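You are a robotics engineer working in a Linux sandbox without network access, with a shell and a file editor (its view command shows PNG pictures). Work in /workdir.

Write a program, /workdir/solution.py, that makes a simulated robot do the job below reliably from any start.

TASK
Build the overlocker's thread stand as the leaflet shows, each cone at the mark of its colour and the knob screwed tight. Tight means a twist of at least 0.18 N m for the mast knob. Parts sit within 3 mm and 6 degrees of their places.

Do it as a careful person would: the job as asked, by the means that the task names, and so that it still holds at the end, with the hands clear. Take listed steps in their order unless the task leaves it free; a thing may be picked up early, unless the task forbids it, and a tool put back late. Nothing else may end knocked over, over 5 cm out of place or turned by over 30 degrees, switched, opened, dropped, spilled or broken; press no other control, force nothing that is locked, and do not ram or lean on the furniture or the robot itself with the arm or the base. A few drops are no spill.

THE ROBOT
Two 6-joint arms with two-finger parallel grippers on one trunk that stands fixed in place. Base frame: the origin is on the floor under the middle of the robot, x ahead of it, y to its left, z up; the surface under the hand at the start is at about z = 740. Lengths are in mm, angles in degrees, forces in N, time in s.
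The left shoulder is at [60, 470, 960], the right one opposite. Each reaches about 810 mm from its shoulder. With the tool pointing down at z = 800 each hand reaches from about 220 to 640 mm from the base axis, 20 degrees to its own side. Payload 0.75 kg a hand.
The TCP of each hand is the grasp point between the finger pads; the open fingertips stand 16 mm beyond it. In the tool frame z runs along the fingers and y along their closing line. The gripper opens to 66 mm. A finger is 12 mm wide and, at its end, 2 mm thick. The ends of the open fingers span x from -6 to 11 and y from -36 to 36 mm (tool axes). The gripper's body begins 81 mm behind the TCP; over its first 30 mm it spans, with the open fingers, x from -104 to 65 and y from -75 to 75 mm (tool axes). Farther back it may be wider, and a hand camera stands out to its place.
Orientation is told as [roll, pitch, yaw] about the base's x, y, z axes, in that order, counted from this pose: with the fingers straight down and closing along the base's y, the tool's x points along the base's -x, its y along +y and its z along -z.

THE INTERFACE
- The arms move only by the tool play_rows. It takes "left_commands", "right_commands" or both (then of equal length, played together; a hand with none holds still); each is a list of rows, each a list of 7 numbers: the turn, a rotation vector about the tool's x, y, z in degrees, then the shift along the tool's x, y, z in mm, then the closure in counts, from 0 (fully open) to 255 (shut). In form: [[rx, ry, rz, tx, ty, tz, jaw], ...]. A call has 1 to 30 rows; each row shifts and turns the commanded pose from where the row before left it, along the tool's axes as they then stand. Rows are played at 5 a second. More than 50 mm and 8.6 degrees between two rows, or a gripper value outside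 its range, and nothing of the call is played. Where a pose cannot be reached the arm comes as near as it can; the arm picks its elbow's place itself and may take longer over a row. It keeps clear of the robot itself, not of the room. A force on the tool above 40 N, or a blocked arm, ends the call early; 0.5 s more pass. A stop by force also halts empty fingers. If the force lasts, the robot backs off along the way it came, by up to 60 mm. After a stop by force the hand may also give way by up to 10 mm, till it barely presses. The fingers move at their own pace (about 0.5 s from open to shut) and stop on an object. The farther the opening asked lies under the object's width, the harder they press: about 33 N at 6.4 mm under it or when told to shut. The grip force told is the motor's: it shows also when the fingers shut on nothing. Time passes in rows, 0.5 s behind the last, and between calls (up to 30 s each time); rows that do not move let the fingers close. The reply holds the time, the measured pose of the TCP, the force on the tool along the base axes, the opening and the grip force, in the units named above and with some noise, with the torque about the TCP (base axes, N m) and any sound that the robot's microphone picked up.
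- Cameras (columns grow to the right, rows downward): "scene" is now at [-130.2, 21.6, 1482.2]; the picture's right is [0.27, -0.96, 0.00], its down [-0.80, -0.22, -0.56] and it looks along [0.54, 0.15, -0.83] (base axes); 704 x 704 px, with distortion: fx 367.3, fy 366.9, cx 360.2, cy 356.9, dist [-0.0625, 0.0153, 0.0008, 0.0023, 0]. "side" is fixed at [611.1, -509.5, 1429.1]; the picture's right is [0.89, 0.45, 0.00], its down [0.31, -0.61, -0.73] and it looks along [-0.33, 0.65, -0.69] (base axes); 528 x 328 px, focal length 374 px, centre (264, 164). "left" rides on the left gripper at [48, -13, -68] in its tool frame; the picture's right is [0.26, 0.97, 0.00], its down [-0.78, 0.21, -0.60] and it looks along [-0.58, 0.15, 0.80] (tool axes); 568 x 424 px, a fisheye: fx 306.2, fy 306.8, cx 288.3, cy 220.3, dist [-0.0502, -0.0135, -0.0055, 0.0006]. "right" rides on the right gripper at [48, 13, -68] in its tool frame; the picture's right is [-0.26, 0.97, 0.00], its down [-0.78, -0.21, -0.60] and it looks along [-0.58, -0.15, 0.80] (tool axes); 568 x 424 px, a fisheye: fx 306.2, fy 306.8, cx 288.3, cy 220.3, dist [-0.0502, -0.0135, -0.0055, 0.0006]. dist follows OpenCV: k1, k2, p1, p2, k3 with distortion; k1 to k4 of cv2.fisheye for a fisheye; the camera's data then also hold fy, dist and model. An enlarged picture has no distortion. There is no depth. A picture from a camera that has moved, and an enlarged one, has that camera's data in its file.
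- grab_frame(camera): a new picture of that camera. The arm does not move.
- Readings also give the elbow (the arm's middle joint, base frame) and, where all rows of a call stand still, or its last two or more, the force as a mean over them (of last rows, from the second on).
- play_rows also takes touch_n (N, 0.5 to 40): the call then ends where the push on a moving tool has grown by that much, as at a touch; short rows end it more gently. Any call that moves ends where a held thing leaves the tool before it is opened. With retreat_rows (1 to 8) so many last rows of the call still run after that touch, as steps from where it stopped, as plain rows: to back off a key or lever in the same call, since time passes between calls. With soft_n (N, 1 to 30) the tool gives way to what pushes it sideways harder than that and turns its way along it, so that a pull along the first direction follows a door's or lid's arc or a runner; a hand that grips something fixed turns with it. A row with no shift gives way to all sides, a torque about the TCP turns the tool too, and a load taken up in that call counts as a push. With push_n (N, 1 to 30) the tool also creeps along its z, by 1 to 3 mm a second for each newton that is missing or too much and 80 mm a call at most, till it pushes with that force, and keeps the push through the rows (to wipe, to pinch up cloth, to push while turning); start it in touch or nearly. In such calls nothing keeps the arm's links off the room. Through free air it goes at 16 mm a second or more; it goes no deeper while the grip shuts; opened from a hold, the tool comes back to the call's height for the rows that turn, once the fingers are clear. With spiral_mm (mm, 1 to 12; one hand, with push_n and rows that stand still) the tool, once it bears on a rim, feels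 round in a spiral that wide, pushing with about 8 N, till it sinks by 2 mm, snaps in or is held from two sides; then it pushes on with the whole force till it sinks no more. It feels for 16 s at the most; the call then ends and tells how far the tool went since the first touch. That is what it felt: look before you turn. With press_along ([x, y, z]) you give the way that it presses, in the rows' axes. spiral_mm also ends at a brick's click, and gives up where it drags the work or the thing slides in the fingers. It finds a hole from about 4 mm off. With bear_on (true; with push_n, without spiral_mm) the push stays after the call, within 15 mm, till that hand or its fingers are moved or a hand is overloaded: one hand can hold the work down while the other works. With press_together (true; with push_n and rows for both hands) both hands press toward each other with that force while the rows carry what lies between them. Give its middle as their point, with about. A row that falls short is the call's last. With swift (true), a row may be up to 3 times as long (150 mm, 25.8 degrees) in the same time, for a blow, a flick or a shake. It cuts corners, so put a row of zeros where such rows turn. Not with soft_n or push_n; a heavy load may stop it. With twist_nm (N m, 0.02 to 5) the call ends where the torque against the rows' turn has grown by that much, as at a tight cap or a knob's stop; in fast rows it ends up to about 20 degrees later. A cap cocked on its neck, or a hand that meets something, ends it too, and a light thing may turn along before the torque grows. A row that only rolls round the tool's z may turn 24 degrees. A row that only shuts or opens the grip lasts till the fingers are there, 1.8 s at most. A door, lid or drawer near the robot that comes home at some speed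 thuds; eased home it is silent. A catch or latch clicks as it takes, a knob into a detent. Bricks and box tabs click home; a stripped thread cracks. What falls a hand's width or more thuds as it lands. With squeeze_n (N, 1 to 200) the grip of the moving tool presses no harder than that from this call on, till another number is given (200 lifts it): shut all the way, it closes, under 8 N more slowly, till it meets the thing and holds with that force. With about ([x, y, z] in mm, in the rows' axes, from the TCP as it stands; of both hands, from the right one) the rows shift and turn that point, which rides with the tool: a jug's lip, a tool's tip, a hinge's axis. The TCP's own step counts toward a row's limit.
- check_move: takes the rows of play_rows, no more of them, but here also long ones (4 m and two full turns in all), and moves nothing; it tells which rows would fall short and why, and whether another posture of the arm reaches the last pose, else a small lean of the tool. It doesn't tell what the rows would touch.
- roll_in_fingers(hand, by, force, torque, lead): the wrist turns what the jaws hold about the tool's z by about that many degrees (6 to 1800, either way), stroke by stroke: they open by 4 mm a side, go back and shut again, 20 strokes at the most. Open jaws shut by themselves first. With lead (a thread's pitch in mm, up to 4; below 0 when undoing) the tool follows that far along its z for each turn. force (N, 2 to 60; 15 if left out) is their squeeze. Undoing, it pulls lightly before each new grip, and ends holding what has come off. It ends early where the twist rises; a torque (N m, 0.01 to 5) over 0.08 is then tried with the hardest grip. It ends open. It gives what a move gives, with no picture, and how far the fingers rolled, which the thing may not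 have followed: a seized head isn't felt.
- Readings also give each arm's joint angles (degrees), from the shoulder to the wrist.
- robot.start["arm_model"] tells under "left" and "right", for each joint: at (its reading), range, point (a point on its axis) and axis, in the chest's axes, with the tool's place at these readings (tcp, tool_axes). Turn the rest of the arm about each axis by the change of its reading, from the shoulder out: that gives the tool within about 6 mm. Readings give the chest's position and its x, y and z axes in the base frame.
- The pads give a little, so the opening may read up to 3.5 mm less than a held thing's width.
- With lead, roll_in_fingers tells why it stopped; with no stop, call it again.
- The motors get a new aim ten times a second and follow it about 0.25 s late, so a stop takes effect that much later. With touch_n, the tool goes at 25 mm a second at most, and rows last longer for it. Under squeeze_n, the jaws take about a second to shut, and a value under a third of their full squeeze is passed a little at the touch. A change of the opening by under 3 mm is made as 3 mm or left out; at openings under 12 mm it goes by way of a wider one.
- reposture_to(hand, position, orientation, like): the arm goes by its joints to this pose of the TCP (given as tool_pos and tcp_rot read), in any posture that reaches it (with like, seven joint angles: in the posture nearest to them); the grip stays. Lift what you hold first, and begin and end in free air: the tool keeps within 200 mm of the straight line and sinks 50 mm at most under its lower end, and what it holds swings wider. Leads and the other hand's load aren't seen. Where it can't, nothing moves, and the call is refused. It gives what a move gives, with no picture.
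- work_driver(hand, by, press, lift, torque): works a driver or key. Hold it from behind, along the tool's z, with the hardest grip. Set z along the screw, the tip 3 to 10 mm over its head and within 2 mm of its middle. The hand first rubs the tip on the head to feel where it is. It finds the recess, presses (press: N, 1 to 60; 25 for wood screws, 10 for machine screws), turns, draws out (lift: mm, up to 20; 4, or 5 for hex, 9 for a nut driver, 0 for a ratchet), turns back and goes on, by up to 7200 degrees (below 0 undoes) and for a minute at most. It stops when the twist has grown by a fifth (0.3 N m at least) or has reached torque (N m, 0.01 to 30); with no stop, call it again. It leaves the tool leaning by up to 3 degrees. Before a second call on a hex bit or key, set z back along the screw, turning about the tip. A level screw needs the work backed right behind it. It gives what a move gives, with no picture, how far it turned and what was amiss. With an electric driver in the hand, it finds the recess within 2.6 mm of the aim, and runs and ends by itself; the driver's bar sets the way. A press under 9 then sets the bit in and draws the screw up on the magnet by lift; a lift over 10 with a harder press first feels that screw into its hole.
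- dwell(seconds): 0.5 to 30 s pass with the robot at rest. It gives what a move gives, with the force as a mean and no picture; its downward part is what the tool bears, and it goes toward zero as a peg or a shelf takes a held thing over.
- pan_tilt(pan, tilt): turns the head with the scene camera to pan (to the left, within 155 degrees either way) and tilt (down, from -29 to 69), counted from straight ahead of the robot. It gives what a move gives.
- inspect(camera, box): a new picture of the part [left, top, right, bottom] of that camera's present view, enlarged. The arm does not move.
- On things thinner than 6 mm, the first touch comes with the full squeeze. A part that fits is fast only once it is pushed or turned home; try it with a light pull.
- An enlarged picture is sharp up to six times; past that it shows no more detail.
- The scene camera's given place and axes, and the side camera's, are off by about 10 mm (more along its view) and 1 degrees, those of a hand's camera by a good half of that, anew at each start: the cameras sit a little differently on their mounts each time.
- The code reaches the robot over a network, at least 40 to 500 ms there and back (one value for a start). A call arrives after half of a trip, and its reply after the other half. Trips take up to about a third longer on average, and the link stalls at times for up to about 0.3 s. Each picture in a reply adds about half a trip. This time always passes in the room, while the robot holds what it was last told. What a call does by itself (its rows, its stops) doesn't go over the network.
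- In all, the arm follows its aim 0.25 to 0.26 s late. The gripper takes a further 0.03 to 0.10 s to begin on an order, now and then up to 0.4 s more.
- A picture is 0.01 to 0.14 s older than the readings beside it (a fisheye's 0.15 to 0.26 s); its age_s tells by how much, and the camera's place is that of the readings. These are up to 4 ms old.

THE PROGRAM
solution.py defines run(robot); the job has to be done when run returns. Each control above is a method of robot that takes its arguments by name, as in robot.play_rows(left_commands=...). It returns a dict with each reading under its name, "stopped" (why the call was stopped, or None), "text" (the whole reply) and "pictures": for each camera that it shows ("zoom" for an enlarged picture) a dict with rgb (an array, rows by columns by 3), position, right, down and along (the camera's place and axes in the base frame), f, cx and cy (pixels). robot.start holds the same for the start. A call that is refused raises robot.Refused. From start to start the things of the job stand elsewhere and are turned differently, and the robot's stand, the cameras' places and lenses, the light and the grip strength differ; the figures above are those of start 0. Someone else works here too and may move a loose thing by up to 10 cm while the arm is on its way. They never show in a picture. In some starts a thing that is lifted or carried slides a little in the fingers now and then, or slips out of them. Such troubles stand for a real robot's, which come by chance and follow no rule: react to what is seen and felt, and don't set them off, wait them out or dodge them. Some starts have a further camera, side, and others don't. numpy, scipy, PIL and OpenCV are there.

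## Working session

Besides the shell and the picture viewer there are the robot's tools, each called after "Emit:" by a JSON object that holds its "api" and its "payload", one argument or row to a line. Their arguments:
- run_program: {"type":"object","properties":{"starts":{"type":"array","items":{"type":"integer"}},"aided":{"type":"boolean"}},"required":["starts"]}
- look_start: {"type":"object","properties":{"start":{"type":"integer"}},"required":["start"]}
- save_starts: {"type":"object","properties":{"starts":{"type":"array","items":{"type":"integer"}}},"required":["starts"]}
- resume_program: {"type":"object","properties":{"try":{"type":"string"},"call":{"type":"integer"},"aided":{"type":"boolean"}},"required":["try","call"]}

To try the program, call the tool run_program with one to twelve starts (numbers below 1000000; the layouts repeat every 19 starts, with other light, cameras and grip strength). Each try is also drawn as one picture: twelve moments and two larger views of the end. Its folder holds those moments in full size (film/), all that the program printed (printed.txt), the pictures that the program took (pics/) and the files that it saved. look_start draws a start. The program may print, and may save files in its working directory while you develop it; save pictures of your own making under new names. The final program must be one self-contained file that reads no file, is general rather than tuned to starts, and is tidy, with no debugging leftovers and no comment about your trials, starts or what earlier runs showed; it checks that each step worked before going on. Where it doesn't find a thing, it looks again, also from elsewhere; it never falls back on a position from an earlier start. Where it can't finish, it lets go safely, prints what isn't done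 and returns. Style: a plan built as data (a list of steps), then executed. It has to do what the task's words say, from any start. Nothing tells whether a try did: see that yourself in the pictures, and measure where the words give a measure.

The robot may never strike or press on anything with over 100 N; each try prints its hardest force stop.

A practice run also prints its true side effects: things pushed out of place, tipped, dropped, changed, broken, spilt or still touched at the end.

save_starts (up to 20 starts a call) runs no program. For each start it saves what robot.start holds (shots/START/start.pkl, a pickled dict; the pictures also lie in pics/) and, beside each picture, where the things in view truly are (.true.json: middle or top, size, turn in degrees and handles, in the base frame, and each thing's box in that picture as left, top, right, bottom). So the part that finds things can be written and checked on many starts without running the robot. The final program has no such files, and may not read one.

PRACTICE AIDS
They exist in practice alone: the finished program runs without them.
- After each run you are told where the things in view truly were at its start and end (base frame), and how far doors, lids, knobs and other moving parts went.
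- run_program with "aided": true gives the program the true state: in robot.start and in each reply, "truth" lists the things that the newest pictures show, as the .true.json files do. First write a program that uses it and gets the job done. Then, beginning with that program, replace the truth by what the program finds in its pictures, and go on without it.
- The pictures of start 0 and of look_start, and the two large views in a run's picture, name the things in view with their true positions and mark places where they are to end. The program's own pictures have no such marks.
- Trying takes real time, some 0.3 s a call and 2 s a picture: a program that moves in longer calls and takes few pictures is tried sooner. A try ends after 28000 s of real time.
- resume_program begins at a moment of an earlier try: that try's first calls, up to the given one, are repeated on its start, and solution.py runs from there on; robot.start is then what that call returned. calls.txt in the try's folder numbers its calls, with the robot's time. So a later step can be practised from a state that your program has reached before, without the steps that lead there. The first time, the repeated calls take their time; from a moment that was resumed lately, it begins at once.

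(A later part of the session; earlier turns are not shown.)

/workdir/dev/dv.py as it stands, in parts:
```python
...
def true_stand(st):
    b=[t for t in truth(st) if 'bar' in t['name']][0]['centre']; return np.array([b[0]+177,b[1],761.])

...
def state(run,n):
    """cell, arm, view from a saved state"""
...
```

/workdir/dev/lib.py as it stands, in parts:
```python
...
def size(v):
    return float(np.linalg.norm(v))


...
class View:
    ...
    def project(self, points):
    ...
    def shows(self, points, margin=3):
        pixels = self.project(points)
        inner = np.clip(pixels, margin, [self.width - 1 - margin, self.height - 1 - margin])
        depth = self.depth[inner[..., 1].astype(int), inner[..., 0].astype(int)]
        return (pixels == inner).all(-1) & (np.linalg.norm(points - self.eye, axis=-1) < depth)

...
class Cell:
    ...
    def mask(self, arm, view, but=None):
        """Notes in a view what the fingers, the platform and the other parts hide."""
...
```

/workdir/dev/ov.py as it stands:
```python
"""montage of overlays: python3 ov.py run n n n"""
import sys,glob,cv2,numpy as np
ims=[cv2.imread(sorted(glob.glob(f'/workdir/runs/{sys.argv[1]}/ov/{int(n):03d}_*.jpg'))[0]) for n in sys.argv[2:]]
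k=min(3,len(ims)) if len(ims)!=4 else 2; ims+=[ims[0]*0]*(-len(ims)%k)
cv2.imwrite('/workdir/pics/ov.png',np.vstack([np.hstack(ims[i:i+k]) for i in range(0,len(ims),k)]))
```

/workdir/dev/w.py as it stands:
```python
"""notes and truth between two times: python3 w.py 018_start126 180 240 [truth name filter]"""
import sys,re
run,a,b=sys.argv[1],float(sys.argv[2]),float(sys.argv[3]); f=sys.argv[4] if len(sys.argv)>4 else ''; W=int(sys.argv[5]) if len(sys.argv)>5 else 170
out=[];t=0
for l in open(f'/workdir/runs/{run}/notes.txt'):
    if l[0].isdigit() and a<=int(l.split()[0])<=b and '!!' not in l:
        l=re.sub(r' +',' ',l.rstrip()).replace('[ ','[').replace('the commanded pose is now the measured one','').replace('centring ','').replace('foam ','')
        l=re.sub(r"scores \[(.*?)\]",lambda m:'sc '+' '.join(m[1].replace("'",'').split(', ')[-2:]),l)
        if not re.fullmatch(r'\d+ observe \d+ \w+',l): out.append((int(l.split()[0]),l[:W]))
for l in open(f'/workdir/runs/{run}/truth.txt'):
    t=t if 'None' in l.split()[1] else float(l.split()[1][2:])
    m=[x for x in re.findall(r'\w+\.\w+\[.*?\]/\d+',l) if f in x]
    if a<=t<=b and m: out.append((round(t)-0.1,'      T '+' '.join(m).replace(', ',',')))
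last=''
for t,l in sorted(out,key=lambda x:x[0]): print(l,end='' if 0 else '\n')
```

Emit:
{"api": "run_program", "payload": {
  "starts": [153,154,156,158,160,163,165,167],
  "aided": true
}}

```text
start 153: the program ran to its end; ended at 2960 s after 1473 calls; force stops 0; side effects: none; picture: runs/024_start153/film.png
truly, at the start (base frame, mm): foam pad middle [512.0, -80.0, 753.0], turned -90.0 degrees; centring insert middle [346.0, -224.0, 769.0], turned 86.0 degrees; yellow overlock cone middle [472.0, 395.0, 801.0], turned 177.0 degrees; foam pad middle [567.0, -160.0, 750.0], turned -37.0 degrees; centring insert middle [326.0, 3.0, 769.0], turned -5.0 degrees; green overlock cone middle [323.0, 471.0, 801.0], turned -77.0 degrees; foam pad middle [432.0, -245.0, 751.0], turned -92.0 degrees; centring insert middle [354.0, -115.0, 769.0], turned 148.0 degrees; red overlock cone middle [526.0, 505.0, 801.0], turned -173.0 degrees; foam pad middle [433.0, -163.0, 753.0], turned -123.0 degrees; centring insert middle [267.0, -145.0, 769.0], turned -90.0 degrees; blue overlock cone middle [397.0, 395.0, 801.0], turned -90.0 degrees; square mast middle [352.0, 154.0, 765.0], turned 178.0 degrees; thread guide bar middle [280.0, 155.0, 765.0], turned -90.0 degrees; mast knob middle [297.0, 375.0, 759.0], turned -90.0 degrees; thread stand board middle [392.0, 155.0, 749.0], turned -90.0 degrees
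truly, at the end (base frame, mm): foam pad middle [457.0, 278.0, 767.0], turned -90.0 degrees; centring insert middle [455.0, 32.0, 792.0], turned -109.0 degrees; yellow overlock cone middle [457.0, 277.0, 824.0], turned -158.0 degrees; foam pad middle [456.0, 32.0, 767.0], turned 55.0 degrees; centring insert middle [457.0, 277.0, 792.0], turned 27.0 degrees; green overlock cone middle [456.0, 202.0, 824.0], turned -107.0 degrees; foam pad middle [457.0, 106.0, 767.0], turned 90.0 degrees; centring insert middle [456.0, 106.0, 792.0], turned 73.0 degrees; red overlock cone middle [456.0, 105.0, 824.0], turned 142.0 degrees; foam pad middle [457.0, 202.0, 767.0], turned -81.0 degrees; centring insert middle [456.0, 203.0, 792.0], turned -18.0 degrees; blue overlock cone middle [455.0, 32.0, 824.0], turned 166.0 degrees; square mast middle [575.0, 249.0, 746.0], turned 27.0 degrees; thread guide bar middle [280.0, 155.0, 765.0], turned -90.0 degrees; mast knob middle [297.0, 375.0, 759.0], turned -90.0 degrees; thread stand board middle [392.0, 155.0, 749.0], turned -90.0 degrees
the mast could not be fitted

start 154: the program ran to its end; ended at 6043 s after 3092 calls; force stops 9, the hardest at 41 N; side effects: none; picture: runs/024_start154/film.png
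truly, at the start (base frame, mm): foam pad middle [462.0, -30.0, 753.0], turned -90.0 degrees; centring insert middle [352.0, -198.0, 766.0], turned -39.0 degrees; yellow overlock cone middle [486.0, 490.0, 801.0], turned 179.0 degrees; foam pad middle [422.0, -104.0, 753.0], turned 13.0 degrees; centring insert middle [332.0, -106.0, 769.0], turned 33.0 degrees; green overlock cone middle [276.0, 676.0, 763.0], turned -12.0 degrees; foam pad middle [375.0, -30.0, 753.0], turned -90.0 degrees; centring insert middle [253.0, 1.0, 769.0], turned -64.0 degrees; red overlock cone middle [393.0, 551.0, 801.0], turned 37.0 degrees; foam pad middle [432.0, -199.0, 750.0], turned 14.0 degrees; centring insert middle [217.0, -95.0, 769.0], turned -90.0 degrees; blue overlock cone middle [287.0, 492.0, 801.0], turned 126.0 degrees; square mast middle [302.0, 204.0, 765.0], turned 177.0 degrees; thread guide bar middle [230.0, 205.0, 765.0], turned -90.0 degrees; mast knob middle [247.0, 425.0, 759.0], turned -90.0 degrees; thread stand board middle [342.0, 205.0, 749.0], turned -90.0 degrees
truly, at the end (base frame, mm): foam pad middle [407.0, 252.0, 767.0], turned 12.0 degrees; centring insert middle [407.0, 82.0, 792.0], turned 93.0 degrees; yellow overlock cone middle [470.0, 340.0, 783.0], turned -20.0 degrees; foam pad middle [408.0, 157.0, 767.0], turned -20.0 degrees; centring insert middle [407.0, 157.0, 792.0], turned 2.0 degrees; green overlock cone middle [408.0, 252.0, 824.0], turned 165.0 degrees; foam pad middle [407.0, 328.0, 767.0], turned -154.0 degrees; centring insert middle [376.0, 294.0, 788.0], turned 73.0 degrees; red overlock cone middle [407.0, 157.0, 824.0], turned -24.0 degrees; foam pad middle [407.0, 82.0, 767.0], turned -46.0 degrees; centring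 insert middle [408.0, 252.0, 792.0], turned 142.0 degrees; blue overlock cone middle [406.0, 83.0, 824.0], turned 49.0 degrees; square mast middle [350.0, 282.0, 755.0], turned 2.0 degrees; thread guide bar middle [230.0, 205.0, 765.0], turned -90.0 degrees; mast knob middle [247.0, 425.0, 759.0], turned -90.0 degrees; ribbon reel middle [567.0, -510.0, 749.0], turned -75.0 degrees
4 the centring insert could not be fitted
8 the yellow cone could not be fitted
the mast could not be fitted

start 156: the program ran to its end; ended at 3284 s after 1582 calls; force stops 0; side effects: none; picture: runs/024_start156/film.png
truly, at the start (base frame, mm): foam pad middle [509.0, -72.0, 753.0], turned -146.0 degrees; centring insert middle [410.0, -86.0, 769.0], turned -97.0 degrees; yellow overlock cone middle [492.0, 395.0, 801.0], turned -90.0 degrees; foam pad middle [561.0, -193.0, 751.0], turned -5.0 degrees; centring insert middle [334.0, -192.0, 769.0], turned -153.0 degrees; green overlock cone middle [356.0, 482.0, 801.0], turned -175.0 degrees; foam pad middle [454.0, -244.0, 751.0], turned -75.0 degrees; centring insert middle [267.0, -60.0, 769.0], turned -90.0 degrees; red overlock cone middle [506.0, 508.0, 801.0], turned -163.0 degrees; foam pad middle [425.0, -170.0, 753.0], turned -90.0 degrees; centring insert middle [330.0, -82.0, 769.0], turned -162.0 degrees; blue overlock cone middle [417.0, 405.0, 801.0], turned 82.0 degrees; square mast middle [352.0, 154.0, 765.0], turned 178.0 degrees; thread guide bar middle [280.0, 155.0, 765.0], turned -90.0 degrees; mast knob middle [333.0, 302.0, 759.0], turned -72.0 degrees; thread stand board middle [392.0, 155.0, 749.0], turned -90.0 degrees
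truly, at the end (base frame, mm): foam pad middle [458.0, 278.0, 767.0], turned -89.0 degrees; centring insert middle [458.0, 106.0, 792.0], turned -172.0 degrees; yellow overlock cone middle [456.0, 278.0, 824.0], turned 91.0 degrees; foam pad middle [458.0, 31.0, 767.0], turned 76.0 degrees; centring insert middle [458.0, 32.0, 792.0], turned -3.0 degrees; green overlock cone middle [459.0, 203.0, 824.0], turned 140.0 degrees; foam pad middle [457.0, 106.0, 767.0], turned 138.0 degrees; centring insert middle [457.0, 278.0, 792.0], turned 129.0 degrees; red overlock cone middle [458.0, 106.0, 824.0], turned 136.0 degrees; foam pad middle [458.0, 203.0, 767.0], turned 123.0 degrees; centring insert middle [458.0, 203.0, 792.0], turned 4.0 degrees; blue overlock cone middle [458.0, 31.0, 824.0], turned 82.0 degrees; square mast middle [514.0, 140.0, 781.0], turned 180.0 degrees; thread guide bar middle [280.0, 155.0, 765.0], turned -90.0 degrees; mast knob middle [333.0, 302.0, 759.0], turned -72.0 degrees; ribbon reel middle [617.0, -560.0, 749.0], turned -75.0 degrees
the mast could not be fitted

start 158: the program ran to its end; ended at 1340 s after 814 calls; force stops 0; side effects: none; picture: runs/024_start158/film.png
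truly, at the start (base frame, mm): foam pad middle [462.0, 70.0, 753.0], turned -90.0 degrees; centring insert middle [304.0, 141.0, 769.0], turned 14.0 degrees; yellow overlock cone middle [442.0, 545.0, 801.0], turned -90.0 degrees; foam pad middle [510.0, -22.0, 751.0], turned -136.0 degrees; centring insert middle [306.0, 40.0, 769.0], turned 177.0 degrees; green overlock cone middle [400.0, 684.0, 801.0], turned 148.0 degrees; foam pad middle [375.0, 70.0, 753.0], turned -90.0 degrees; centring insert middle [303.0, -64.0, 769.0], turned 56.0 degrees; red overlock cone middle [593.0, 655.0, 764.0], turned 108.0 degrees; foam pad middle [409.0, -28.0, 753.0], turned -157.0 degrees; centring insert middle [217.0, 5.0, 769.0], turned -90.0 degrees; blue overlock cone middle [367.0, 591.0, 801.0], turned 79.0 degrees; square mast middle [302.0, 304.0, 765.0], turned 177.0 degrees; thread guide bar middle [230.0, 305.0, 765.0], turned -90.0 degrees; mast knob middle [279.0, 476.0, 759.0], turned 51.0 degrees; thread stand base middle [407.0, 305.0, 791.0], turned -90.0 degrees
truly, at the end (base frame, mm): foam pad middle [407.0, 352.0, 767.0], turned 124.0 degrees; centring insert middle [408.0, 428.0, 792.0], turned 28.0 degrees; yellow overlock cone middle [407.0, 428.0, 824.0], turned -120.0 degrees; foam pad middle [407.0, 182.0, 767.0], turned -16.0 degrees; centring insert middle [407.0, 257.0, 792.0], turned 161.0 degrees; green overlock cone middle [407.0, 353.0, 824.0], turned 73.0 degrees; foam pad middle [408.0, 428.0, 767.0], turned 31.0 degrees; centring insert middle [408.0, 182.0, 792.0], turned 69.0 degrees; red overlock cone middle [406.0, 258.0, 824.0], turned 149.0 degrees; foam pad middle [407.0, 257.0, 767.0], turned -52.0 degrees; centring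 insert middle [407.0, 353.0, 792.0], turned -151.0 degrees; blue overlock cone middle [408.0, 182.0, 824.0], turned 4.0 degrees; square mast middle [347.0, 300.0, 783.0], turned 0.0 degrees; thread guide bar middle [230.0, 305.0, 765.0], turned -90.0 degrees; mast knob middle [279.0, 476.0, 759.0], turned 51.0 degrees; thread stand base middle [407.0, 305.0, 791.0], turned -90.0 degrees
truly, parts that move: white sample box left lid wing turns from 90 (shut) to 0 (open) degrees: 0 at the start, 0 to 0 on the way, 0 at the end
the mast could not be fitted

start 160: the program ran to its end; ended at 4712 s after 2264 calls; force stops 0; side effects: none; picture: runs/024_start160/film.png
truly, at the start (base frame, mm): foam pad middle [307.0, -148.0, 751.0], turned -81.0 degrees; centring insert middle [308.0, 24.0, 769.0], turned -46.0 degrees; yellow overlock cone middle [476.0, 466.0, 801.0], turned 75.0 degrees; foam pad middle [509.0, -137.0, 753.0], turned 138.0 degrees; centring insert middle [318.0, -70.0, 769.0], turned 119.0 degrees; green overlock cone middle [337.0, 638.0, 801.0], turned 168.0 degrees; foam pad middle [425.0, -39.0, 753.0], turned 180.0 degrees; centring insert middle [358.0, 105.0, 769.0], turned 119.0 degrees; red overlock cone middle [573.0, 732.0, 763.0], turned -15.0 degrees; foam pad middle [406.0, -114.0, 753.0], turned 171.0 degrees; centring insert middle [492.0, 28.0, 769.0], turned -105.0 degrees; blue overlock cone middle [390.0, 548.0, 801.0], turned 67.0 degrees; square mast middle [352.0, 254.0, 765.0], turned 176.0 degrees; thread guide bar middle [280.0, 255.0, 765.0], turned -90.0 degrees; mast knob middle [310.0, 503.0, 759.0], turned -57.0 degrees; thread stand board middle [392.0, 255.0, 749.0], turned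 -90.0 degrees
truly, at the end (base frame, mm): foam pad middle [456.0, 378.0, 767.0], turned -32.0 degrees; centring insert middle [457.0, 302.0, 792.0], turned 146.0 degrees; yellow overlock cone middle [458.0, 378.0, 824.0], turned -113.0 degrees; foam pad middle [457.0, 132.0, 767.0], turned 77.0 degrees; centring insert middle [457.0, 206.0, 792.0], turned 120.0 degrees; green overlock cone middle [457.0, 302.0, 824.0], turned 70.0 degrees; foam pad middle [457.0, 302.0, 767.0], turned -1.0 degrees; centring insert middle [591.0, 312.0, 760.0], turned -149.0 degrees; red overlock cone middle [457.0, 205.0, 824.0], turned -59.0 degrees; foam pad middle [457.0, 206.0, 767.0], turned 118.0 degrees; centring insert middle [457.0, 132.0, 792.0], turned -151.0 degrees; blue overlock cone middle [457.0, 132.0, 824.0], turned -9.0 degrees; square mast middle [403.0, 263.0, 784.0], turned -110.0 degrees; thread guide bar middle [280.0, 255.0, 765.0], turned -90.0 degrees; mast knob middle [310.0, 503.0, 759.0], turned -57.0 degrees; thread stand board middle [392.0, 255.0, 749.0], turned -90.0 degrees
truly, parts that move: white sample box left lid wing turns from 90 (shut) to 0 (open) degrees: 0 at the start, 0 to 0 on the way, 0 at the end
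4 the centring insert could not be fitted
the mast could not be fitted

start 163: the program ran to its end; ended at 4220 s after 3667 calls; force stops 0; side effects: none; picture: runs/024_start163/film.png
truly, at the start (base frame, mm): foam pad middle [473.0, 42.0, 753.0], turned 28.0 degrees; centring insert middle [299.0, 138.0, 769.0], turned 162.0 degrees; yellow overlock cone middle [372.0, 514.0, 801.0], turned -94.0 degrees; foam pad middle [467.0, -88.0, 753.0], turned 117.0 degrees; centring insert middle [390.0, -6.0, 769.0], turned 61.0 degrees; green overlock cone middle [295.0, 683.0, 801.0], turned -71.0 degrees; foam pad middle [303.0, 11.0, 753.0], turned 152.0 degrees; centring insert middle [217.0, 90.0, 769.0], turned -90.0 degrees; red overlock cone middle [391.0, 618.0, 801.0], turned 71.0 degrees; foam pad middle [360.0, -83.0, 753.0], turned 70.0 degrees; centring insert middle [217.0, 5.0, 769.0], turned -90.0 degrees; blue overlock cone middle [278.0, 588.0, 801.0], turned 174.0 degrees; square mast middle [302.0, 304.0, 765.0], turned 178.0 degrees; thread guide bar middle [230.0, 305.0, 765.0], turned -90.0 degrees; mast knob middle [260.0, 478.0, 759.0], turned -39.0 degrees; thread stand base middle [407.0, 305.0, 791.0], turned -90.0 degrees
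truly, at the end (base frame, mm): foam pad middle [413.0, 354.0, 767.0], turned 123.0 degrees; centring insert middle [236.0, 137.0, 769.0], turned -140.0 degrees; yellow overlock cone middle [410.0, 431.0, 824.0], turned -107.0 degrees; foam pad middle [418.0, 184.0, 767.0], turned -20.0 degrees; centring insert middle [413.0, 354.0, 792.0], turned 3.0 degrees; green overlock cone middle [412.0, 353.0, 824.0], turned -175.0 degrees; foam pad middle [410.0, 429.0, 767.0], turned 142.0 degrees; centring insert middle [410.0, 430.0, 792.0], turned -77.0 degrees; red overlock cone middle [407.0, 254.0, 824.0], turned 14.0 degrees; foam pad middle [416.0, 258.0, 767.0], turned -92.0 degrees; centring insert middle [220.0, 1.0, 769.0], turned 76.0 degrees; blue overlock cone middle [406.0, 181.0, 824.0], turned 99.0 degrees; square mast middle [382.0, 554.0, 755.0], turned -96.0 degrees; thread guide bar middle [232.0, 304.0, 765.0], turned -90.0 degrees; mast knob middle [262.0, 477.0, 759.0], turned -39.0 degrees; thread stand base middle [414.0, 307.0, 791.0], turned -88.0 degrees
truly, parts that move: white sample box lid flap turns from 90 (shut) to 0 (open) degrees: 0 at the start, 0 to 0 on the way, 0 at the end; white sample box left lid wing turns from 90 (shut) to 0 (open) degrees: 0 at the start, 0 to 0 on the way, 0 at the end
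6 the centring insert could not be fitted
7 the centring insert could not be fitted
the mast could not be fitted

start 165: the program ran to its end; ended at 4539 s after 2131 calls; force stops 0; side effects: none; picture: runs/024_start165/film.png
truly, at the start (base frame, mm): foam pad middle [560.0, 42.0, 751.0], turned -55.0 degrees; centring insert middle [311.0, -77.0, 769.0], turned 135.0 degrees; yellow overlock cone middle [495.0, 520.0, 801.0], turned 98.0 degrees; foam pad middle [539.0, -52.0, 753.0], turned 149.0 degrees; centring insert middle [342.0, 5.0, 769.0], turned -90.0 degrees; green overlock cone middle [375.0, 777.0, 763.0], turned -160.0 degrees; foam pad middle [425.0, 70.0, 753.0], turned -90.0 degrees; centring insert middle [267.0, 90.0, 769.0], turned -90.0 degrees; red overlock cone middle [472.0, 644.0, 801.0], turned 164.0 degrees; foam pad middle [430.0, -86.0, 753.0], turned 94.0 degrees; centring insert middle [267.0, 5.0, 769.0], turned -90.0 degrees; blue overlock cone middle [397.0, 545.0, 801.0], turned -90.0 degrees; square mast middle [352.0, 304.0, 765.0], turned 176.0 degrees; thread guide bar middle [280.0, 305.0, 765.0], turned -90.0 degrees; mast knob middle [306.0, 506.0, 759.0], turned 30.0 degrees; thread stand base middle [457.0, 305.0, 791.0], turned -90.0 degrees
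truly, at the end (base frame, mm): foam pad middle [457.0, 352.0, 767.0], turned 57.0 degrees; centring insert middle [457.0, 182.0, 792.0], turned 165.0 degrees; yellow overlock cone middle [457.0, 429.0, 824.0], turned 67.0 degrees; foam pad middle [457.0, 182.0, 767.0], turned -105.0 degrees; centring insert middle [457.0, 257.0, 792.0], turned -75.0 degrees; green overlock cone middle [457.0, 353.0, 824.0], turned 134.0 degrees; foam pad middle [457.0, 428.0, 767.0], turned 60.0 degrees; centring insert middle [392.0, 375.0, 774.0], turned 171.0 degrees; red overlock cone middle [457.0, 257.0, 824.0], turned 105.0 degrees; foam pad middle [458.0, 257.0, 767.0], turned -70.0 degrees; centring insert middle [457.0, 353.0, 792.0], turned -137.0 degrees; blue overlock cone middle [457.0, 182.0, 824.0], turned -165.0 degrees; square mast middle [457.0, 307.0, 869.0], turned 0.0 degrees; thread guide bar middle [458.0, 309.0, 959.0], turned -90.0 degrees; mast knob middle [455.0, 336.0, 974.0], turned -143.0 degrees; thread stand board middle [392.0, 305.0, 749.0], turned -90.0 degrees
truly, parts that move: white sample box left lid wing turns from 90 (shut) to 0 (open) degrees: 0 at the start, 0 to 0 on the way, 0 at the end
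4 the centring insert could not be fitted
the knob could not be fitted

start 167: the program ran to its end; ended at 1247 s after 724 calls; force stops 0; side effects: none; picture: runs/024_start167/film.png
truly, at the start (base frame, mm): foam pad middle [435.0, -16.0, 753.0], turned 105.0 degrees; centring insert middle [290.0, -25.0, 769.0], turned -11.0 degrees; yellow overlock cone middle [460.0, 416.0, 801.0], turned -164.0 degrees; foam pad middle [464.0, -193.0, 751.0], turned -168.0 degrees; centring insert middle [272.0, -94.0, 769.0], turned -46.0 degrees; green overlock cone middle [389.0, 580.0, 801.0], turned -34.0 degrees; foam pad middle [294.0, 52.0, 753.0], turned 14.0 degrees; centring insert middle [217.0, -10.0, 769.0], turned -90.0 degrees; red overlock cone middle [493.0, 527.0, 801.0], turned 57.0 degrees; foam pad middle [477.0, -107.0, 753.0], turned -164.0 degrees; centring insert middle [291.0, -172.0, 769.0], turned 20.0 degrees; blue overlock cone middle [320.0, 457.0, 801.0], turned -110.0 degrees; square mast middle [302.0, 204.0, 765.0], turned 178.0 degrees; thread guide bar middle [230.0, 205.0, 765.0], turned -90.0 degrees; mast knob middle [285.0, 344.0, 759.0], turned 4.0 degrees; thread stand base middle [407.0, 205.0, 791.0], turned -90.0 degrees
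truly, at the end (base frame, mm): foam pad middle [407.0, 253.0, 767.0], turned 140.0 degrees; centring insert middle [407.0, 327.0, 792.0], turned -14.0 degrees; yellow overlock cone middle [408.0, 329.0, 824.0], turned 136.0 degrees; foam pad middle [407.0, 82.0, 767.0], turned 14.0 degrees; centring insert middle [407.0, 156.0, 792.0], turned -46.0 degrees; green overlock cone middle [407.0, 252.0, 824.0], turned -108.0 degrees; foam pad middle [407.0, 328.0, 767.0], turned 6.0 degrees; centring insert middle [407.0, 253.0, 792.0], turned -144.0 degrees; red overlock cone middle [406.0, 156.0, 824.0], turned -2.0 degrees; foam pad middle [407.0, 156.0, 767.0], turned 16.0 degrees; centring insert middle [407.0, 81.0, 792.0], turned -174.0 degrees; blue overlock cone middle [407.0, 81.0, 824.0], turned -171.0 degrees; square mast middle [-114.0, 173.0, 52.0], turned -89.0 degrees; thread guide bar middle [269.0, 212.0, 759.0], turned -88.0 degrees; mast knob middle [286.0, 344.0, 759.0], turned 4.0 degrees; ribbon reel middle [567.0, -510.0, 749.0], turned -75.0 degrees
the guide bar could not be fitted
```

```bash
cd /workdir; python3 dev/rep.py 024 | cut -c1-1500
```

```text
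== 024_start153 228 208 74 55 37 73 33 42 72 31 36 35 ['2960 cpu 600.24']
   s0 t100 bar:LOST | s0 t163 foam pad: the foam pad does not show in the hand | s0 t228 DROPPED pad | s1 t452 foam pad: the foam pad has turned in the hand | s4 t654 DROPPED insert | s5 t686 DROPPED insert | s8 t835 DROPPED cone | s10 t919 picked False red cone | s12 t1015 DROPPED mast | s12 t1222x9 mast: not found: mast | s12 t1265x2 mast:LOST | s12 t2956 GAVE UP the mast could not be fitted
== 024_start154 145 47 63 49 1563 39 38 42 1633 418 36 35 ['6043 cpu 1021.17']
   s0 t157 DROPPED pad | s4 t394x2 DROPPED insert | s4 t428 STOP the held thing left the tool | s4 t498x3 confirm False centring insert | s4 t704x7 centring insert: not found: centring insert | s4 t1003x3 insert:LOST | s4 t1928 GAVE UP the centring insert could not be fitted | s8 t2075 DROPPED cone | s8 t2120x2 STOP the force on the tool passed | s8 t2139 picked False yellow cone | s8 t2182x8 confirm False yellow cone | s8 t2452x7 yellow cone: not found: yellow cone | s8 t3680 GAVE UP the yellow cone could not be fitted | s9 t3708 green cone: the green cone sits badly in the hand | s9 t3750x7 STOP the force on the tool passed | s9 t3884 green cone: the green cone does not show in the hand | s12 t4198x2 DROPPED mast | s12 t4203 STOP the arm was blocked; the com | s12 t4239 STOP the held thing left the tool | s12 t4297 mast:LOST | s12 t4461x8 mast: not found: mast | s12 t6038 GAVE UP the mast could not be fitted
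== 024_start156 184 69 70 129 166 37 45 39 158 33 34 36 ['3284 cpu 650.92']
   s0 t180 DROPPED pad | s3 t454 foam pad: the foam pad has turned in the hand | s4 t539x2 DROPPED insert | s8 t825 DROPPED cone | s8 t852 confirm False yellow cone | s12 t1088 DROPPED mast | s12 t1317x9 mast: not found: mast | s12 t3280 GAVE UP the mast could not be fitted
== 024_start158 154 47 38 37 197 31 30 29 80 29 66 32 ['1340 cpu 250.42']
   s0 t122 mast:LOST | s0 t149 DROPPED pad | s4 t341 picked False centring insert | s4 t365x2 DROPPED insert | s8 t639 DROPPED cone | s12 t836x2 picked False mast | s12 t856 STOP the held thing left the tool | s12 t893x2 DROPPED mast | s12 t1139 mast: not found: mast | s12 t1282 mast:LOST | s12 t1282 DRAG [-0.4 -0.6  0.6] | s12 t1294x5 mast: there is no way to carry it | s12 t1337 GAVE UP the mast could not be fitted
== 024_start160 258 42 44 71 1825 198 34 32 118 34 79 40 ['4712 cpu 949.88']
   s0 t153 foam pad: the fingers did not get to the foam pad | s0 t171 pad:LOST | s0 t171 picked False foam pad | s0 t242 DROPPED pad | s4 t501 DROPPED insert | s4 t529 confirm False centring insert | s4 t570x4 insert:LOST | s4 t729x9 centring insert: not found: centring insert | s4 t2299 GAVE UP the centring insert could not be fitted | s5 t2327 DROPPED insert | s5 t2468 picked False centring insert | s8 t2587 DROPPED cone | s8 t2618 confirm False yellow cone | s10 t2730 picked False red cone | s12 t2869 DROPPED mast | s12 t2904 confirm False mast | s12 t3124x9 mast: not found: mast | s12 t4707 GAVE UP the mast could not be fitted
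== 024_start163 173 34 38 82 161 41 1152 1127 62 36 33 33 ['4220 cpu 380.50']
   s0 t170 DROPPED pad | s0 t175 confirm False foam pad | s4 t407x2 DROPPED insert | s6 t602x2 picked False centring insert | s6 t754x7 centring insert: the centring insert does not go in | s6 t1040 insert:LOST | s6 t1704 centring insert: the centring insert has turned in the hand | s6 t1733 STOP the held thing left the tool | s6 t1733 GAVE UP the centring insert could not be fitted | s7 t1749 picked False centring insert | s7 t1842x4 centring insert: the centring insert has turned in the hand | s7 t2042x6 centring insert: the centring insert does not go in | s7 t2855 GAVE UP the centring insert could not be fitted | s8 t2884 DROPPED cone | s12 t3041x2 mast:LOST | s12 t3041x2 picked False mast | s12 t3098x2 STOP the held thing left the tool | s12 t3197x2 DROPPED mast | s12 t3397x3 bar:LOST | s12 t3730x3 mast: the mast does not go in | s12 t4058 mast: the mast has turned in the hand | s12 t4200 GAVE UP the mast could not be fitted
== 024_start165 179 77 87 45 1926 91 39 40 35 79 41 40 160 36 ['4539 cpu 470.26']
   s0 t189 DROPPED pad | s4 t486 DROPPED insert | s4 t518 confirm False centring insert | s4 t627 insert:LOST | s4 t736x9 centring insert: not found: centring insert | s4 t2382 GAVE UP the centring insert could not be fitted | s5 t2414 DROPPED insert | s8 t2580 DROPPED cone | s12 t2778x2 DROPPED mast | s13 t2937 DROPPED bar | s14 t2982 DROPPED knob | s14 t3156x9 knob: not found: knob | s14 t4536 GAVE UP the knob could not be fitted
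== 024_start167 157 98 88 55 97 75 35 37 37 32 36 33 53 ['1247 cpu 189.46']
   s0 t169 DROPPED pad | s1 t265 foam pad: the foam pad has turned in the hand | s1 t289 insert:LOST | s4 t489 DROPPED insert | s4 t517 confirm False centring insert | s5 t580 DROPPED insert | s8 t733 DROPPED cone | s12 t868 DROPPED mast | s13 t907x3 bar:LOST | s13 t907 picked False guide bar | s13 t1156 guide bar: not found: guide bar | s13 t1193x9 guide bar: there is no way to carry it | s13 t1241 GAVE UP the guide bar could not be fitted
```

```bash
cd /workdir; python3 dev/w.py 024_start167 855 925 mast 190 | grep -v "slide" | head -40; echo; python3 dev/w.py 024_start163 400 680 base 190 | grep -v "slide" | head -60
```

```text
858 picked True mast w 11.00 grip 33.60
      T squ.mast[302,204,798]/90
      T squ.mast[409,205,994]/179
      T squ.mast[198,193,760]/77
867 TEXT ['heard: thud, thud']
      T squ.mast[-114,173,52]/90
868 TEXT ['heard: thud']
868 DROPPED mast 22 of 26 call 546
868 PRINT mast: the left arm was stopped on its way
882 sight 96 mast 0.00/0 [0. 0. 0. 0. 0. 0.]
891 sight 97 mast 0.58/100 [-0.1 0.7 1.3 -1.3 -0.5 -0.8]
897 sight 98 mast 0.64/100 [0.1 0. 0.5 -0.6 -1. 0.4]
897 confirm True mast
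897 STEP 13 call 564
897 PLAN guide bar 0 left from [-177. -0. 1.] tilt 0 [0. 3. 18.] 38 None
907 observe 99 left guide bar:LOST[-177. -0. 1.]/0 target [-0.2 -0.1 -0.3 0.8 -0.9 1.2]
907 picked False guide bar
914 observe 100 left guide bar:found[-137. 7. -6.]/90
923 observe 101 left guide bar:LOST[-137. 7. -6.]/90

401 picked True insert w 39.60 grip 18.60
407 DROPPED insert 5 of 15 call 260
407 PRINT insert: the left arm was stopped on its way
474 observe 66 left insert:found[-77. -183. 5.]/96
480 PLAN insert 123.00 left from [-190. -215. 5.] tilt 10 [5. 0. 27.] 58 None
488 observe 68 left target [0. 0.1 -0.1 0.7 0.2 -0.4]
495 picked True insert w 40.80 grip 18.00
500 DROPPED insert 2 of 15 call 316
500 PRINT insert: the left arm was stopped on its way
509 observe 69 left insert:found[-143. -182. 6.]/0
516 PLAN insert 123.00 left from [-143. -182. 5.] tilt 0 [3. -1. 28.] 58 None
523 observe 71 left target [0.2 0.3 -0. 0.3 0.1 0.4]
531 picked True insert w 39.60 grip 18.70
537 measure 72 insert w 39.60 moved [0.2 0.3 -0. 0.1 0.2 -0.3] sc 0.63/68 0.62/68 stand 0.95/186 [-0. -0.5 -0.1] at [-2.1 118.3 86.7]
542 measure 73 insert w 39.60 moved [0.1 0.1 -0. 0. 0. 0.1] sc 0.74/68 0.74/68 stand 0.93/151 [0.2 1. -0.8] at [0.2 122.9 61. ]
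550 sight 74 insert 0.81/108 [-0.3 0.1 -0. 0.3 -0.5 0.9]
550 confirm True insert
550 STEP 5 call 353
550 PLAN insert 48.00 left from [-61. -227. 5.] tilt 0 [1. -3. 28.] 58 None
563 observe 75 left target [1. 0.1 -0. -1.7 1.6 0.1]
570 picked True insert w 39.60 grip 18.40
      T sta.base[411,308,791]/0
575 measure 76 insert w 39.40 moved [3.6 -8.6 0.3 -2.1 -0.7 -2.2] sc 0.34/74 0.41/81 stand 0.70/89 [3.3 2.5 -3.5] at [-3.7 45. 88. ]
578 measure 77 insert w 39.40 moved [1.7 2.7 0.2 -0.6 -0.2 2.9] sc 0.35/74 0.26/82 stand 0.80/101 [4.3 3. -0.3] at [-2.5 48. 77.6]
583 measure 78 insert w 39.40 moved [0.2 0.3 0.1 -0.2 -0.1 0.6] sc 0.64/70 0.63/71 stand 0.56/89 [3. 1. -2.3] at [2.2 51.2 61. ]
591 sight 79 insert 0.84/108 [-0. -0. -0. 1.7 2.1 0.9]
591 confirm True insert
591 STEP 6 call 380
591 PLAN insert -48.00 left from [-77. -184. 5.] tilt 90 [-9. 0. 22.] 56 [1. 0.3 -0.1 -214.2 -180.1 7.3]
602 observe 80 left insert:found[-77. -176. 5.]/98 target [-3.5 1.2 0.2 -0.9 -9.6 0.6]
602 picked False insert
602 PLAN insert -48.00 left from [-77. -176. 5.] tilt 90 [-9. 0. 22.] 56 [1. 0.3 -0.1 -214.2 -180.1 7.3]
610 observe 81 left target [-0.2 0.1 -0. 0.2 -0.2 -0.2]
619 picked True insert w 40.30 grip 19.20
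628 measure 82 insert w 40.30 moved [-0. 0.1 0.9 -1.4 0.1 -0.5] sc 0.74/62 0.78/63 stand 0.71/118 [2.9 0.4 1.2] at [-217.8 -176.4 41.8]
634 PLAN insert -48.00 left from [-194. -176. 5.] tilt 45 [-9. 0. 23.] 58 None
642 observe 83 left target [2.7 -0.4 0.9 2.5 3.3 2.3]
648 picked True insert w 41.00 grip 18.30
656 measure 84 insert w 41.00 moved [0.3 -0.6 0.3 -1.4 -0. 1.9] sc 0.90/81 0.89/80 stand 0.41/153 [1.3 1.1 0. ] at [-0.8 -49.4 80.3]
660 measure 85 insert w 40.80 moved [-0.2 1.5 -0.1 -0.4 0.1 -0.2] sc 0.91/81 0.94/85 stand 0.43/146 [1.4 0.9 -0.6] at [2.9 -49.9 69.5]
662 measure 86 insert w 40.80 moved [-0.1 0.6 -0.1 0.3 0.1 0.2] sc 0.91/85 0.92/85 stand 0.45/137 [0.4 0.8 0.5] at [3.3 -49.9 82.5]
669 measure 87 insert w 40.80 moved [-0.1 0.2 -0. 0.1 0. -0.1] sc 0.92/85 0.92/85 stand 0.43/151 [1.4 1. -0.8] at [3.2 -49.4 69.8]
671 measure 88 insert w 40.80 moved [-0. 0.1 -0. -0.1 0. 0.1] sc 0.91/85 0.91/85 stand 0.52/142 [2.6 2.2 0.8] at [4. -51. 81.9]
675 measure 89 insert w 40.80 moved [-0. 0.1 -0. 0.1 -0. -0. ] sc 0.91/85 0.92/85 stand 0.49/147 [2.4 1.6 -0.1] at [2.3 -47.9 69.6]
678 measure 90 insert w 40.80 moved [-0.1 0. -0.1 -0.1 0.1 0.1] sc 0.93/85 0.92/85 stand 0.45/150 [0.6 1.8 -0.1] at [0.8 -46.9 81.4]
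```

```bash
cd /workdir; python3 dev/w.py 024_start163 562 576 "" 220 | head -30; grep -n "#36[2-6] " runs/024_start163/texts.txt | cut -c1-250;  python3 dev/ov.py 024_start167 97 98; cp pics/ov.png pics/b.png; python3 dev/ov.py 024_start163 75 76 84; python3 -c "
import cv2,numpy as np
a,b=cv2.imread('pics/ov.png'),cv2.imread('pics/b.png'); cv2.imwrite('pics/a.png',np.vstack([a,np.hstack([b,b[:,:568]*0])]))"
```

```text
563 observe 75 left target [1. 0.1 -0. -1.7 1.6 0.1]
566 slide 20 by 53 err [2. -1.4 -1.4] q [-1 5 -6 -1 1 2] F [4 -4 5]
567 slide 30 by 4 err [-0.1 -1. -0.7] q [1 1 0 -1 -2 0] F [11 -14 -4]
568 slide 5 by 9 err [-0.4 0.2 0. ] q [0 0 0 0 1 2] F [3 -4 4]
      T cen.insert[345,79,769]/1
570 picked True insert w 39.60 grip 18.40
      T cen.insert[330,129,769]/97 cen.insert[344,81,803]/0
571 slide 12 by 35 err [-0.8 2.3 -1.7] q [-1 0 3 1 1 -1] F [-1 0 -9]
      T cen.insert[407,353,865]/8 cen.insert[408,431,792]/0 foa.pad[408,431,767]/0 foa.pad[410,356,767]/0 foa.pad[413,260,767]/0 foa.pad[415,186,767]/0 sta.base[411,308,791]/0
      T cen.insert[407,353,864]/8
575 measure 76 insert w 39.40 moved [3.6 -8.6 0.3 -2.1 -0.7 -2.2] sc 0.34/74 0.41/81 stand 0.70/89 [3.3 2.5 -3.5] at [-3.7 45. 88. ]
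287:#362 play_rows [] ['time: 571.0', "left joints allow a turn about the tool's z of: [150.0, -190.0]"]
288:#363 play_rows [] ['time: 574.1', "left joints allow a turn about the tool's z of: [130.0, -210.0]"]
289:#364 play_rows [] ['time: 574.9', "left joints allow a turn about the tool's z of: [130.0, -210.0]"]
290:#366 play_rows [] ['time: 576.9', "left joints allow a turn about the tool's z of: [140.0, -200.0]"]
```

View /workdir/pics/a.png

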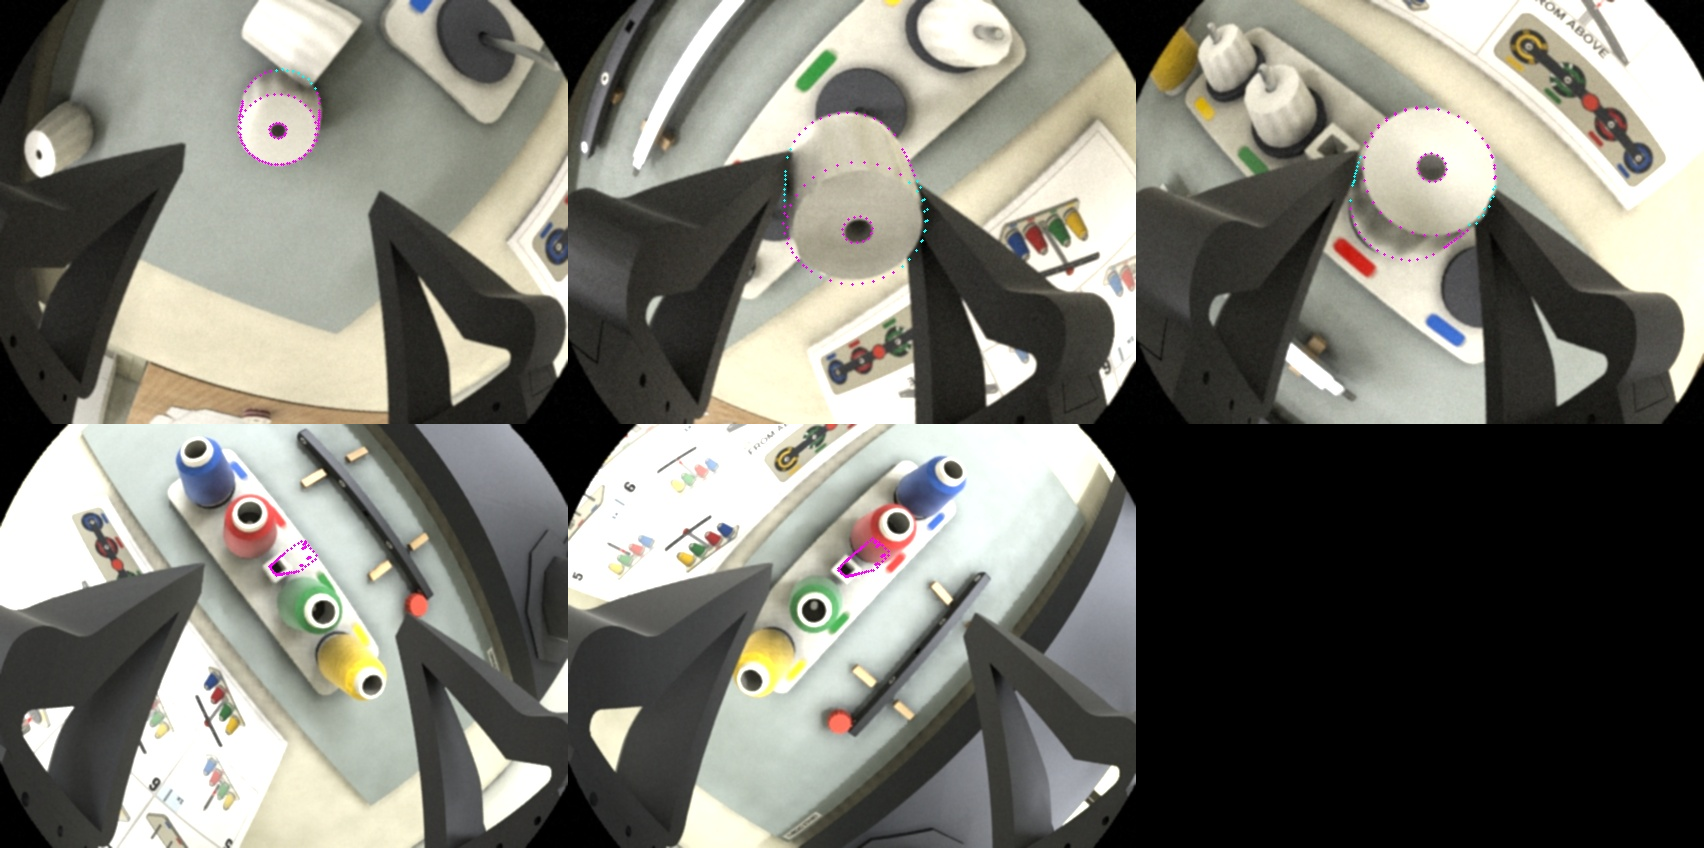

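```bash
cd /workdir/dev; cat > cases.py <<'E'
from t15 import *
import os,re
# run, kind, true centre, from time, to time
CASES=[('024_start153','mast',(575,249,746),1015,1500),('024_start154','mast',(350,282,755),4297,4800),('024_start156','mast',(514,140,781),1088,1560),
('024_start158','mast',(347,300,783),930,1340),('024_start160','mast',(403,263,784),2869,3350),('024_start154','centring insert',(376,294,788),480,950),
('024_start160','centring insert',(591,312,760),501,950),('024_start165','centring insert',(392,375,774),486,950),('024_start167','guide bar',(269,212,759),897,1240),('024_start165','knob',(455,336,974),2982,3300)]
def views(run,t0,t1):
    return [int(l.split()[2]) for l in open(f'/workdir/runs/{run}/notes.txt') if ' observe ' in l[:14] and t0<int(l.split()[0])<t1]
def world(run,c,centre):
    """true centre in the program's frame"""
    s=true_stand(int(run[9:])); return c.scene.stand[:3,3]+np.array(centre)-[s[0],s[1],763]
if __name__=='__main__':
    ims=[]
    for run,name,centre,t0,t1 in CASES:
        best=None
        for n in views(run,t0,t1)[:14]:
            c,a,v=state(run,n); w=world(run,c,centre); c.mask(a,v); u=v.project(w); d=size(w-v.eye)+.5*size(u-[284,150])+200*(not v.shows(w))
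            if best is None or d<best[0]: best=(d,n,v,u)
        d,n,v,u=best; print(run,n,end=' | '); im=np.clip(v.rgb*150/np.median(v.rgb),0,255).astype(np.uint8); x,y=np.clip(u,(140,130),(428,294)).astype(int); cv2.circle(im,tuple(u.astype(int)),2,(255,0,255),-1)
        ims.append(cv2.resize(im[y-130:y+130,x-140:x+140],None,fx=1.3,fy=1.3,interpolation=cv2.INTER_CUBIC))
    cv2.imwrite('/workdir/pics/a.png',np.vstack([np.hstack(ims[:5]),np.hstack(ims[5:])])[:,:,::-1])
E
python3 cases.py; cd ..; for r in 153 154 156 158 160; do grep -o "squ.mast[^ ]*" runs/024_start$r/truth.txt | tail -1; done; grep -o "cen.insert\[\(376\|591\|392\)[^ ]*" runs/024_start1{54,60,65}/truth.txt | uniq | tail
```

```text
024_start153 132 | 024_start154 566 | 024_start156 123 | 024_start158 115 | 024_start160 386 | 024_start154 73 | 024_start160 73 | 024_start165 53 | 024_start167 99 | 024_start165 333 | squ.mast[575,
squ.mast[350,
squ.mast[514,
squ.mast[347,
squ.mast[403,
runs/024_start154/truth.txt:cen.insert[392,
runs/024_start154/truth.txt:cen.insert[376,
runs/024_start160/truth.txt:cen.insert[591,
runs/024_start165/truth.txt:cen.insert[392,
```

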